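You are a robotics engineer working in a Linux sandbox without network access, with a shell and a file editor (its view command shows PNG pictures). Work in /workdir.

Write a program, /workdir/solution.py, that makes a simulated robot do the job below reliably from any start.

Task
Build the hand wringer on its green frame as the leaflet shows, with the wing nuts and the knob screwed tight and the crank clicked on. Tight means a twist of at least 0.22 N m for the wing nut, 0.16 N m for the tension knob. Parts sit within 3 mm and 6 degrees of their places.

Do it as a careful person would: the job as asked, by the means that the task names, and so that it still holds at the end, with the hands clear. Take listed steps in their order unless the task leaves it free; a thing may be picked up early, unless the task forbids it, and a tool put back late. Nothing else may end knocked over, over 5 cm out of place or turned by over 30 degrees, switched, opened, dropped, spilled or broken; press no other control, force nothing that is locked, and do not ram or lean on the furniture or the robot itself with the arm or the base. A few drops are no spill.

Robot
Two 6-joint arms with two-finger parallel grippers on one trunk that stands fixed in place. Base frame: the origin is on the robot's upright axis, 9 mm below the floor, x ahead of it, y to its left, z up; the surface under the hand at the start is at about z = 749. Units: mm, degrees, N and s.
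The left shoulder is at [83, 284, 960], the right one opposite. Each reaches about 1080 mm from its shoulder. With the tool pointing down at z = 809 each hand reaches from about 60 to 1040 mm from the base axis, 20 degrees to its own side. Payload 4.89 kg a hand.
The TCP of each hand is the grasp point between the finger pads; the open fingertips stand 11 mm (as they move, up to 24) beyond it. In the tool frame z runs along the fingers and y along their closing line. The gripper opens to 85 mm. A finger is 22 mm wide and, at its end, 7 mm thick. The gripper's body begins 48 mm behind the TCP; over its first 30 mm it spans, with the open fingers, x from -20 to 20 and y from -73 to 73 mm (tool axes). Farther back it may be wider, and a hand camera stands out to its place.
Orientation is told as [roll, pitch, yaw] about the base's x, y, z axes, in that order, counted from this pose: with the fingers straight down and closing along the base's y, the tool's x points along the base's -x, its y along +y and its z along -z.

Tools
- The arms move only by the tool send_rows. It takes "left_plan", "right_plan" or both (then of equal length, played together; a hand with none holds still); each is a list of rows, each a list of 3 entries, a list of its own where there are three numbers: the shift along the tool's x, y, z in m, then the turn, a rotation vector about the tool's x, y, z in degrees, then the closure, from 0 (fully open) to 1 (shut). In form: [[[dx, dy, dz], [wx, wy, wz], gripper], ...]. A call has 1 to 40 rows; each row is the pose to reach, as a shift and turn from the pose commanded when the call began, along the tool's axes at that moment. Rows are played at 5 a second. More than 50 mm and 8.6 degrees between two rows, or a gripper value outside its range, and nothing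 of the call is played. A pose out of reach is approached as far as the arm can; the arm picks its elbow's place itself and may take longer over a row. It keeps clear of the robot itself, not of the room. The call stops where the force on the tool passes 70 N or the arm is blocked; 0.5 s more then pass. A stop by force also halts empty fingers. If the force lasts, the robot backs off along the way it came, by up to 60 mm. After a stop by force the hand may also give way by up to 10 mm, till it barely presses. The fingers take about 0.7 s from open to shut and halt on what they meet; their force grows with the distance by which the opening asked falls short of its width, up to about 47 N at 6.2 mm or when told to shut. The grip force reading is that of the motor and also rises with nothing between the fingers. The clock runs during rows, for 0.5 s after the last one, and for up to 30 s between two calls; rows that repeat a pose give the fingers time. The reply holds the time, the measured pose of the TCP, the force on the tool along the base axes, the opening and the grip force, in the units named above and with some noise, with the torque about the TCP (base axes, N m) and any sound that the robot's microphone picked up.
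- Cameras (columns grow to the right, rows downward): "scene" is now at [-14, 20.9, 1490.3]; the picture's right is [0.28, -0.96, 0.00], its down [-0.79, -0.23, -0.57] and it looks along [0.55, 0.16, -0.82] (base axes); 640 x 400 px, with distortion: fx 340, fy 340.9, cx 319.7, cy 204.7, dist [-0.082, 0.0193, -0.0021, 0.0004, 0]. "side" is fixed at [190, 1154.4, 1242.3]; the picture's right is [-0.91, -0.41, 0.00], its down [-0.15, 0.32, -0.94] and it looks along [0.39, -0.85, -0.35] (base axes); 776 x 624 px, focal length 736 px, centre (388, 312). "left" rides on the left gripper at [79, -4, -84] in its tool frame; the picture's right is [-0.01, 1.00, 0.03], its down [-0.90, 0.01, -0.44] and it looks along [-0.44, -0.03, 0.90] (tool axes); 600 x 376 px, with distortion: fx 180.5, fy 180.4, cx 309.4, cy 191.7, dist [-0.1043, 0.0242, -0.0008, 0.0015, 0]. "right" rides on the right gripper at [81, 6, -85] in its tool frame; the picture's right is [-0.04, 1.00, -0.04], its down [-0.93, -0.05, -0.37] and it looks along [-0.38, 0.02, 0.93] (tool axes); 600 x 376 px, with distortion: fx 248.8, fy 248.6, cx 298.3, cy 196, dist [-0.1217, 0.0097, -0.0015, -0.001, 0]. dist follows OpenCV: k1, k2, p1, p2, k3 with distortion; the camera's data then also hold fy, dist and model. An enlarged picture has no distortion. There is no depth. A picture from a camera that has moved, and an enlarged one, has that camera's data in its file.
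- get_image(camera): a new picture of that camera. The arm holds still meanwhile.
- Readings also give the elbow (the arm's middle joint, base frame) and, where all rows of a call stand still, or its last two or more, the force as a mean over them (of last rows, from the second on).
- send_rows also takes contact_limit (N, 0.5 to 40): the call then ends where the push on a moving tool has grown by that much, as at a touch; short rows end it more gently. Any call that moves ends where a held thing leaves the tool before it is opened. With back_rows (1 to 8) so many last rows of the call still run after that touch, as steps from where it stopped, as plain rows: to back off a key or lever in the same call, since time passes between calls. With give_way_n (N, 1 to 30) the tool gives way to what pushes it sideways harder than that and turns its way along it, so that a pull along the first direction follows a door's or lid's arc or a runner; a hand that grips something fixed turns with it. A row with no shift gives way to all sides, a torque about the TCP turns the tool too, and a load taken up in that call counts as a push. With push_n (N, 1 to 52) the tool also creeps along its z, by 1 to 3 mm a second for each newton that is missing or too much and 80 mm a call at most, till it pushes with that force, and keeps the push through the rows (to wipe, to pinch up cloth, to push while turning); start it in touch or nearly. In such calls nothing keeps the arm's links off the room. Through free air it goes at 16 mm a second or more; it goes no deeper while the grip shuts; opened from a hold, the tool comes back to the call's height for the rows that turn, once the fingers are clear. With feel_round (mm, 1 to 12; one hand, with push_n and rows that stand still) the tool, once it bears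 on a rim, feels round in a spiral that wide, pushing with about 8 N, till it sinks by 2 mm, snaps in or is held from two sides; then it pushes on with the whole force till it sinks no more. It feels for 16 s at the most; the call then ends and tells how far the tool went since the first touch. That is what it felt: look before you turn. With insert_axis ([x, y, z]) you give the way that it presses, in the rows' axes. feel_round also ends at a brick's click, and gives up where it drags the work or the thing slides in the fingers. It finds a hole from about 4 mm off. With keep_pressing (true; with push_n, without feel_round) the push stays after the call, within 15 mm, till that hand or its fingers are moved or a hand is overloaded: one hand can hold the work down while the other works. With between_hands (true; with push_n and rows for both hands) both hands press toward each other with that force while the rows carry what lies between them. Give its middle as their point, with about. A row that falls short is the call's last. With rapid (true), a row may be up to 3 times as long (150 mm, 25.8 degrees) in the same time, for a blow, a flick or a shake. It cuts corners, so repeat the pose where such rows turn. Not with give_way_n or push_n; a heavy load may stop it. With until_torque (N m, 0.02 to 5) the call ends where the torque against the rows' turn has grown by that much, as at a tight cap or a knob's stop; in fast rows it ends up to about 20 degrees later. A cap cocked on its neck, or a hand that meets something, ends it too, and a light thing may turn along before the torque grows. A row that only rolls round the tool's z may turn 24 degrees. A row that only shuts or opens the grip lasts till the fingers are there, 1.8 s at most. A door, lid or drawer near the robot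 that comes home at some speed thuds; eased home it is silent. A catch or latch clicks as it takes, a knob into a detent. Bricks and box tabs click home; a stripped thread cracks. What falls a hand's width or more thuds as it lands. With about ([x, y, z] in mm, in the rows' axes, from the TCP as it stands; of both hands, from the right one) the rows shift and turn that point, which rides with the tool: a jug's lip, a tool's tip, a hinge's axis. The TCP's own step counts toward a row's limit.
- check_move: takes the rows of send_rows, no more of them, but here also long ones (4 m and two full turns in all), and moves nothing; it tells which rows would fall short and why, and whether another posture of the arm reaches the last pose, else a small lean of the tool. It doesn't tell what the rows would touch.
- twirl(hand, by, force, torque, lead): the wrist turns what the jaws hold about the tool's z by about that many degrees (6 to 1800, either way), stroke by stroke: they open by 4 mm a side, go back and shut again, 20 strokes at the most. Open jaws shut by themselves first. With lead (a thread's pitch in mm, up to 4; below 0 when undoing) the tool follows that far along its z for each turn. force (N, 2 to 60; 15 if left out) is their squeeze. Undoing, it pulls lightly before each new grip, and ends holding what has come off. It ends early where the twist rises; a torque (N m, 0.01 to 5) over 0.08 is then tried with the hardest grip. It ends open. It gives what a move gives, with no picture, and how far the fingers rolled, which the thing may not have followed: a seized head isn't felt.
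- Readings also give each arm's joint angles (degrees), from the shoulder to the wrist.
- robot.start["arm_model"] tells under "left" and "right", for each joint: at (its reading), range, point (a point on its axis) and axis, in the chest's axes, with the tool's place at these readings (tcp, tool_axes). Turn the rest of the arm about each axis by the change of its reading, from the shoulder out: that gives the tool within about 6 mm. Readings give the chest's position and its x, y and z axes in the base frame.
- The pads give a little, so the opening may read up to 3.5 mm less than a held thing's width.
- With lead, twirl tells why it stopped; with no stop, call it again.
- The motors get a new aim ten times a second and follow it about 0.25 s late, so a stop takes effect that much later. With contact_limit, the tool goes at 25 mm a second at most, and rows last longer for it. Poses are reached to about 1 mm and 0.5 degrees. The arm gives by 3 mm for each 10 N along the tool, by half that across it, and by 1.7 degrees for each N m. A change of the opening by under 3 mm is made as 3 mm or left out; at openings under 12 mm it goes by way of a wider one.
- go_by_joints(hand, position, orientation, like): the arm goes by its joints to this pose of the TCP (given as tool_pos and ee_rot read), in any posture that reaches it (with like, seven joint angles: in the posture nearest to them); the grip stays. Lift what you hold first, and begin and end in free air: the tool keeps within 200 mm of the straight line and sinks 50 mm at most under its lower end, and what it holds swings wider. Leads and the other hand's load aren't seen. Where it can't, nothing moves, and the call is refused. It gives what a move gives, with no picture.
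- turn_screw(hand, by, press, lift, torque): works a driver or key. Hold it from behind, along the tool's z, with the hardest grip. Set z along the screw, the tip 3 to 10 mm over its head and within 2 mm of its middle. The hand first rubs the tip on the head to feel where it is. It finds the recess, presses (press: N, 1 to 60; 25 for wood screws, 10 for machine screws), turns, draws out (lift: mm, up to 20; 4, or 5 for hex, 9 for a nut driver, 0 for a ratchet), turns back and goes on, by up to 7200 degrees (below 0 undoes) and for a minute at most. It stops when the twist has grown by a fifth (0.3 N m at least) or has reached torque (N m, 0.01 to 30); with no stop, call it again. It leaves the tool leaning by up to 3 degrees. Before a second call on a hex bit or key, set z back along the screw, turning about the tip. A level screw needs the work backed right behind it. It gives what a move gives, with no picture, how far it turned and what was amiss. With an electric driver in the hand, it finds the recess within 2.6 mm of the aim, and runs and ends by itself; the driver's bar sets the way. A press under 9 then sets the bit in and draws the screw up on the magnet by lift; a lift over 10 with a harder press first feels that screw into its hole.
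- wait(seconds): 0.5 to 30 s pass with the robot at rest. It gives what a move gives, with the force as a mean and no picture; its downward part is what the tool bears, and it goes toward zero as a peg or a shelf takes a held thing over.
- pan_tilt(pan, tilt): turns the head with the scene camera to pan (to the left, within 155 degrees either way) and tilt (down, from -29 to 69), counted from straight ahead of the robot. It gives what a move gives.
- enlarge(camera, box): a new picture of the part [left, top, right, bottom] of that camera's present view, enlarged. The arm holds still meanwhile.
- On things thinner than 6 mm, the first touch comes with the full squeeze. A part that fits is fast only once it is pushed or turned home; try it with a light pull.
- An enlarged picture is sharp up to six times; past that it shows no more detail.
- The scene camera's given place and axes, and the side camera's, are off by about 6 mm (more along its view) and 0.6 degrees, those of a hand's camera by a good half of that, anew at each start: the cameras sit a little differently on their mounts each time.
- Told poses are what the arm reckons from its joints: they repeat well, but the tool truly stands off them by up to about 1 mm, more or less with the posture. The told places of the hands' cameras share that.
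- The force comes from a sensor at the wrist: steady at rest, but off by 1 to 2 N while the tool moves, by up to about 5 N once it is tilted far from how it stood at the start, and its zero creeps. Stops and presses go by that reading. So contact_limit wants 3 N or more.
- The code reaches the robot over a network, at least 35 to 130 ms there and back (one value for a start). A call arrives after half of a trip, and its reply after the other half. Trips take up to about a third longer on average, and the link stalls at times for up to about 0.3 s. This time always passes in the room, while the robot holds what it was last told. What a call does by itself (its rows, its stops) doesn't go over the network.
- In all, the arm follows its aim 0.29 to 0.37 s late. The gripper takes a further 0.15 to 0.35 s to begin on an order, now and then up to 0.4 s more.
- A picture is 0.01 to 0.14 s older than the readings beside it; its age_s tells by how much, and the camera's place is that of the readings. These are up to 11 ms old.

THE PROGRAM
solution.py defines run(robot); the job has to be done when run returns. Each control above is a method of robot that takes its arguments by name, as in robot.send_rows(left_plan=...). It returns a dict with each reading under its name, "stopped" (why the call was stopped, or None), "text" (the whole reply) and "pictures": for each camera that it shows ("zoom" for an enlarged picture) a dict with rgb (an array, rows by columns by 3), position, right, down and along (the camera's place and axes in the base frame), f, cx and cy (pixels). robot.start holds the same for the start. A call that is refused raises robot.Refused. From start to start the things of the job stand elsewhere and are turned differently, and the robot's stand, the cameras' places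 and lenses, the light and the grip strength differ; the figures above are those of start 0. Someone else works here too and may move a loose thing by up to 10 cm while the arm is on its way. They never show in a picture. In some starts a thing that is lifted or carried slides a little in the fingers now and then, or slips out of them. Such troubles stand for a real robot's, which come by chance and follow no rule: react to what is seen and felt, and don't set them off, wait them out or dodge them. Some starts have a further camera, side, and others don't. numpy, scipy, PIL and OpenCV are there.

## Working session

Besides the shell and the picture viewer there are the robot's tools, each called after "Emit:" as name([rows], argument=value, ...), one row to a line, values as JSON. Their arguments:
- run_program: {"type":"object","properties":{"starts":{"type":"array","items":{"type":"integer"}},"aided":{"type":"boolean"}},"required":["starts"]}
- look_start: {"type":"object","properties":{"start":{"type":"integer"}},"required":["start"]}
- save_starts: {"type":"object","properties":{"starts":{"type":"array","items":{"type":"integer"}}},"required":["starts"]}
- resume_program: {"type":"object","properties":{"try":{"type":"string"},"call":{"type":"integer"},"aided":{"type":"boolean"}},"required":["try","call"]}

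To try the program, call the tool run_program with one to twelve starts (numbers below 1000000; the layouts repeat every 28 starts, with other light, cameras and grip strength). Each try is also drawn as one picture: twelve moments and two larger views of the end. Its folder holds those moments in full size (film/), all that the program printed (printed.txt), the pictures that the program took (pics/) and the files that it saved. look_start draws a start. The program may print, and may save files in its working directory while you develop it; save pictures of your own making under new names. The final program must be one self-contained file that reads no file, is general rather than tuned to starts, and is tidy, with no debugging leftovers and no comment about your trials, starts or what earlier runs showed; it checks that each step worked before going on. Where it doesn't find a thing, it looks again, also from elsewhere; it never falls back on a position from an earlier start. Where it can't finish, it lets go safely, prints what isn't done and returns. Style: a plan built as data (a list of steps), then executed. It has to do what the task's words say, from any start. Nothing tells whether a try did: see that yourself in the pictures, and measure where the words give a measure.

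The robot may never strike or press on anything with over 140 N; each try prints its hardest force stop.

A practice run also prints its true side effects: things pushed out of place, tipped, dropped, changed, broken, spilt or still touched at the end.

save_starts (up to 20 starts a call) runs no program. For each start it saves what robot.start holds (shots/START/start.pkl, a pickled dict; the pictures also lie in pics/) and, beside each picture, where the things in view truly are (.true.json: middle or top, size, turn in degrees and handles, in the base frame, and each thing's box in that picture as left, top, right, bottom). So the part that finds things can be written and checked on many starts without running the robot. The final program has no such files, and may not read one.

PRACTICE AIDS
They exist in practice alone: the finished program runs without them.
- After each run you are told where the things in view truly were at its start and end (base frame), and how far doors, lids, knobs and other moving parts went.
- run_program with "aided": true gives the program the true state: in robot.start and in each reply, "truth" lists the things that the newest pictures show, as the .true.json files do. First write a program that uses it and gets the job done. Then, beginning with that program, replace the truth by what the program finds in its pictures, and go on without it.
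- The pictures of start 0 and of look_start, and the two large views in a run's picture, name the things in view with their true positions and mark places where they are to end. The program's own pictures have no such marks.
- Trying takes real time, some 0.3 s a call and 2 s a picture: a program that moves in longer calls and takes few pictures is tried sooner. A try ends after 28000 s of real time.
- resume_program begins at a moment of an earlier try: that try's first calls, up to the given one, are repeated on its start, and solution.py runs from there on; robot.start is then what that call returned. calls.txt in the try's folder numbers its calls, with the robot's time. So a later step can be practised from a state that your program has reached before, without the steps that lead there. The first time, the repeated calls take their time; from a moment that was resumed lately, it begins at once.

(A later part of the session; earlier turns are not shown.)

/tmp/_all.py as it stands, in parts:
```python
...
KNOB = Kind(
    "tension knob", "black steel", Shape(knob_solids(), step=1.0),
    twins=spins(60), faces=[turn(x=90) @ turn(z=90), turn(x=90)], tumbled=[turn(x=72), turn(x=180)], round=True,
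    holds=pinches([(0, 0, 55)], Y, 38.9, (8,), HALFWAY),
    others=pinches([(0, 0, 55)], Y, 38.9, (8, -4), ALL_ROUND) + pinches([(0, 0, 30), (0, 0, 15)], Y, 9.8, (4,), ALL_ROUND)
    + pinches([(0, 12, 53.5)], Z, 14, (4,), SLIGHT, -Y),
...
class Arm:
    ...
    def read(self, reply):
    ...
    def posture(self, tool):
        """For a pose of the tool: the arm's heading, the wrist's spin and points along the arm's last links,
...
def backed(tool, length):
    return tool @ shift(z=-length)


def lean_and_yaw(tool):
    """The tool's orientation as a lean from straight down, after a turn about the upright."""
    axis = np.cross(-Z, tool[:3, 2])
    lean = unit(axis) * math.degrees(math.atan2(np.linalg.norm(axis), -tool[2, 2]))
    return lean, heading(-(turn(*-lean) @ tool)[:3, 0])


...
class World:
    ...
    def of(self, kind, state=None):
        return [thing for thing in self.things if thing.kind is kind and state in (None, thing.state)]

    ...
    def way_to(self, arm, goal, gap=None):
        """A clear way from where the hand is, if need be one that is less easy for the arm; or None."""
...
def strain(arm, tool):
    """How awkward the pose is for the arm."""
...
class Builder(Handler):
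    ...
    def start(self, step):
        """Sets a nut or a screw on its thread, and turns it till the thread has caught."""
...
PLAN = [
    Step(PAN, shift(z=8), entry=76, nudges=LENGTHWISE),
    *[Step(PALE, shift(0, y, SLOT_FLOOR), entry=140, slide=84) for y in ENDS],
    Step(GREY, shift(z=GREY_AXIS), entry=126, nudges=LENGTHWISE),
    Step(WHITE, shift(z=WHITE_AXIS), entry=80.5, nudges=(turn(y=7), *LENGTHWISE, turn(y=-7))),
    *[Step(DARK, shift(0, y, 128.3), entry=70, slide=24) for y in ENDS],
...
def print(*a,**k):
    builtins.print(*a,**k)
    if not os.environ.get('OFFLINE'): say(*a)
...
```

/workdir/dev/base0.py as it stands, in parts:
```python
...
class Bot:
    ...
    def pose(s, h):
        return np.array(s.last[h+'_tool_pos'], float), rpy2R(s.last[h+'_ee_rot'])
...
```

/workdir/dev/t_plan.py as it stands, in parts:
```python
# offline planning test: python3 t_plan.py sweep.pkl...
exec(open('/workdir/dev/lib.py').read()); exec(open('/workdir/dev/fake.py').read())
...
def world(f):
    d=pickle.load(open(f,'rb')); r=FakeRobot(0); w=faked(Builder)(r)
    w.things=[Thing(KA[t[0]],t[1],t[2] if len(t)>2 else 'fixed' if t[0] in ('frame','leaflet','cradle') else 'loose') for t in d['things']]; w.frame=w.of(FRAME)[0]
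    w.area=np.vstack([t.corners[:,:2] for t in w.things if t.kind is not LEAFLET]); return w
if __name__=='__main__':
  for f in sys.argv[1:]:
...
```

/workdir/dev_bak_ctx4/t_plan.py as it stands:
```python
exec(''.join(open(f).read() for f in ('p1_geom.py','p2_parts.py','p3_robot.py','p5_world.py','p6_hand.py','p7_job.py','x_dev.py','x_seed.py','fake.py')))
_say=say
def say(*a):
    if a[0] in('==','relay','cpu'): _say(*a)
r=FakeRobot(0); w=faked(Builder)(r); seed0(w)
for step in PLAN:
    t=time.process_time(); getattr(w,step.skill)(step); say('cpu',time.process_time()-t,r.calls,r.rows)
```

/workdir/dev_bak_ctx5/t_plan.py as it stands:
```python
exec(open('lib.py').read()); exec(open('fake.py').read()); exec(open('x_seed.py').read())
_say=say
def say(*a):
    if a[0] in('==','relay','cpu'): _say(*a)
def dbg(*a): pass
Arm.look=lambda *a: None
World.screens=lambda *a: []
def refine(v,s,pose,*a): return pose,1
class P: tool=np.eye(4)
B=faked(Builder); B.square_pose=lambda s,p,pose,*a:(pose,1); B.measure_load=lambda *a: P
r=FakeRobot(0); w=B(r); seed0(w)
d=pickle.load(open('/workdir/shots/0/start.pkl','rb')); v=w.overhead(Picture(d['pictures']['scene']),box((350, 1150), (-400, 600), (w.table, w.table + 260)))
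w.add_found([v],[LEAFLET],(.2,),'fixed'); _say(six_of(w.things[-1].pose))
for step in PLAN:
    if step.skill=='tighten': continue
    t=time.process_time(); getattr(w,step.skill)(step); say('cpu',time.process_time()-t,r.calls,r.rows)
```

```bash
cd /workdir/dev; grep -n "== tension" -B3 -A12 ../runs/031_start208/log.txt | cut -c1-170; cat > /tmp/d1.py <<'EOF'
import sys,traceback; sys.argv=['x']
exec(open('t_plan.py').read().replace("__name__=='__main__'","False"))
w=world('../runs/031_start208/state_5.pkl')
w.start(PLAN[14]); print(LOG)
a=w.arms[0]
t=w.of(KNOB)[0]; t.pose=[p for n,p,s in pickle.load(open('../runs/031_start208/state_4.pkl','rb'))['things'] if n==KNOB.name][0]
tools=[T for T in (t.pose@tw@KNOB.wrench.pose for tw in KNOB.twins) if strain(a,T)<math.inf]; T=backed(max(tools,key=lambda T:a.posture(T)[1]),45)
way=w.way_to(a,T,52); print(len(way))
for T in way[::3]: print(T[:3,3].round(),np.round(lean_and_yaw(T)[0]),round(lean_and_yaw(T)[1]),np.round(a.posture(T)[:2]))
EOF
python3 /tmp/d1.py
```

```text
210- locate tension knob left 0.91 [-2.57  1.63 -1.77  1.11  2.1   2.01]
211- grip False 39.2 38.9 [ 0.36 -0.15 -0.44  0.38 -0.05 -0.12] [ 0.6 -0.1  1. ]
212- locate tension knob left 0.92 [ 1.91 -0.79 -1.75 -1.17 -2.04 -0.  ]
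213:== tension knob left 3.0 (array([-12.72,  43.17,   0.  ]), 16.41323898632139)
214- in hand [0.65, 0.69, 0.69, 0.65, 0.69, 0.69] 0.87 [ 0.88  0.12 -0.42  0.17 -8.05  0.3  -0.12] 
215- guide 0.84 [ 0.11 -0.69 -0.06 -0.01  0.01  0.03]
216- feed True [ -0.25  -0.07  26.09   0.11  -0.08 -61.15] [-0.1 -1.3  2.7] [ 0.2  -0.15 -0.13] None
217- in hand [0.65, 0.63, 0.55, 0.64, 0.63, 0.72] 0.9 [ 0.36 -0.05 -0.44  0.18  2.5   0.13 -0.05] 
218- feed True [  0.99   0.56  26.49  -0.12  -0.1  -60.92] [-0.1 -0.7  2.8] [ 0.24 -0.18 -0.13] None
219- in hand [0.73, 0.66, 0.66, 0.72, 0.72, 0.73] 0.96 [-0.03  0.01  0.1  -0.06  1.92 -0.02  0.01] 
220- feed True [ -0.89   0.04  26.39   0.18   0.11 -60.9 ] [ 0.  -1.1  2.5] [ 0.17 -0.12 -0.11] None
221- in hand [0.71, 0.71, 0.71, 0.71, 0.72, 0.73] 0.91 [-0.1  -0.05  0.06 -0.12 -0.33 -0.27  0.02] 
222- feed True [  0.16   1.42  26.27  -0.08   0.13 -60.3 ] [-0.8 -1.   3.2] [ 0.21 -0.17 -0.12] None
223- in hand [0.72, 0.71, 0.71, 0.71, 0.71, 0.72] 0.9 [ 0.05 -0.01 -0.04 -0.23 -0.25 -0.14 -0.01] 
224- feed True [  0.25  -1.12  26.13  -0.12  -0.22 -60.86] [-0.6 -1.2  2.7] [ 0.16 -0.15 -0.09] None
225- in hand [0.72, 0.72, 0.72, 0.72, 0.72, 0.73] 0.9 [ 0.03  0.01 -0.05 -0.15 -0.04 -0.15 -0.01] 
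['tensi:l3']
32Traceback (most recent call last):
  File "/tmp/d1.py", line 9, in <module>
    for T in way[::3]: print(T[:3,3].round(),np.round(lean_and_yaw(T)[0]),round(lean_and_yaw(T)[1]),np.round(a.posture(T)[:2]))
                                                                                                             ~~~~~~~~~~~~^^^^
TypeError: 'NoneType' object is not subscriptable
```

```bash
cd /workdir/dev; cat PARTS; wc -l p*.py x_dev.py
```

```text
p1_geom.py p2_parts.py p3_robot.py p4_see.py p5_world.py p5b_survey.py p6_hand.py p7_job.py
   361 p1_geom.py
   262 p2_parts.py
   192 p3_robot.py
   244 p4_see.py
   180 p5_world.py
   234 p5b_survey.py
   309 p6_hand.py
   362 p7_job.py
     7 plot.py
    86 x_dev.py
  2237 total
[ctx3] leaflet = A3 420x297 leaning back 30 deg (top 150 behind foot, 258 high); grid lines: x -201..201 step 67.2, from foot 8, 94.5, 182, 269 along slope. cradle = H: rails at y=+-55 (10 wide), x +-72, ~14 high; rollers 80 apart.
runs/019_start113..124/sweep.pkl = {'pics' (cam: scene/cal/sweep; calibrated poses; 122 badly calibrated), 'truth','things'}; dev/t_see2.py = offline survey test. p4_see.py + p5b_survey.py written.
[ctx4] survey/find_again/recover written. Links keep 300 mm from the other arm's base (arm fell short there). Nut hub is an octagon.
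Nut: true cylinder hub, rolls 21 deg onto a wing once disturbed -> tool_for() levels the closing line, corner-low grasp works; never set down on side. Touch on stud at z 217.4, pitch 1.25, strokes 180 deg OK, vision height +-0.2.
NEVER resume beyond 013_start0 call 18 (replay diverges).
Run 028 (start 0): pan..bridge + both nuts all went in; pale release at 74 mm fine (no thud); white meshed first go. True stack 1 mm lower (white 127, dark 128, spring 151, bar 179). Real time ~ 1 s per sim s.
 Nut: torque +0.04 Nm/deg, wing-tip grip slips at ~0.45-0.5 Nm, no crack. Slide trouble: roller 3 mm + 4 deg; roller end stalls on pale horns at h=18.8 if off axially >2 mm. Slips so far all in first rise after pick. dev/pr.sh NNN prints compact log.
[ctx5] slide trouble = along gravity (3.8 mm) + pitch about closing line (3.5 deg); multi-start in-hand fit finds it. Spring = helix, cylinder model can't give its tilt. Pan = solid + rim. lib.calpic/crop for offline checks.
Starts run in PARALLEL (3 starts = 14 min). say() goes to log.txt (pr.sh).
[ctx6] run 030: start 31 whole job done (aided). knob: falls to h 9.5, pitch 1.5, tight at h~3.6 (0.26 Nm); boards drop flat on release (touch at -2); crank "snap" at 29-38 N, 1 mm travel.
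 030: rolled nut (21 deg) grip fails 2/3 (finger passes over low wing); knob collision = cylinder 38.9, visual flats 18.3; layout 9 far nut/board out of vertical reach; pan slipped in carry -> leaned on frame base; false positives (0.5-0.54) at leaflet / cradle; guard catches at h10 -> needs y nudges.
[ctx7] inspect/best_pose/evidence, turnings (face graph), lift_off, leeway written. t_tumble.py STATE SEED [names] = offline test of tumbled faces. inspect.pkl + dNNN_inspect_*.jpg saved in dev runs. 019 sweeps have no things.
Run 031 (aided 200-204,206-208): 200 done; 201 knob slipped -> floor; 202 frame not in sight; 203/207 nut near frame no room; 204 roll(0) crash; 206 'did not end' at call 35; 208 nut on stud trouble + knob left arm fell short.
```

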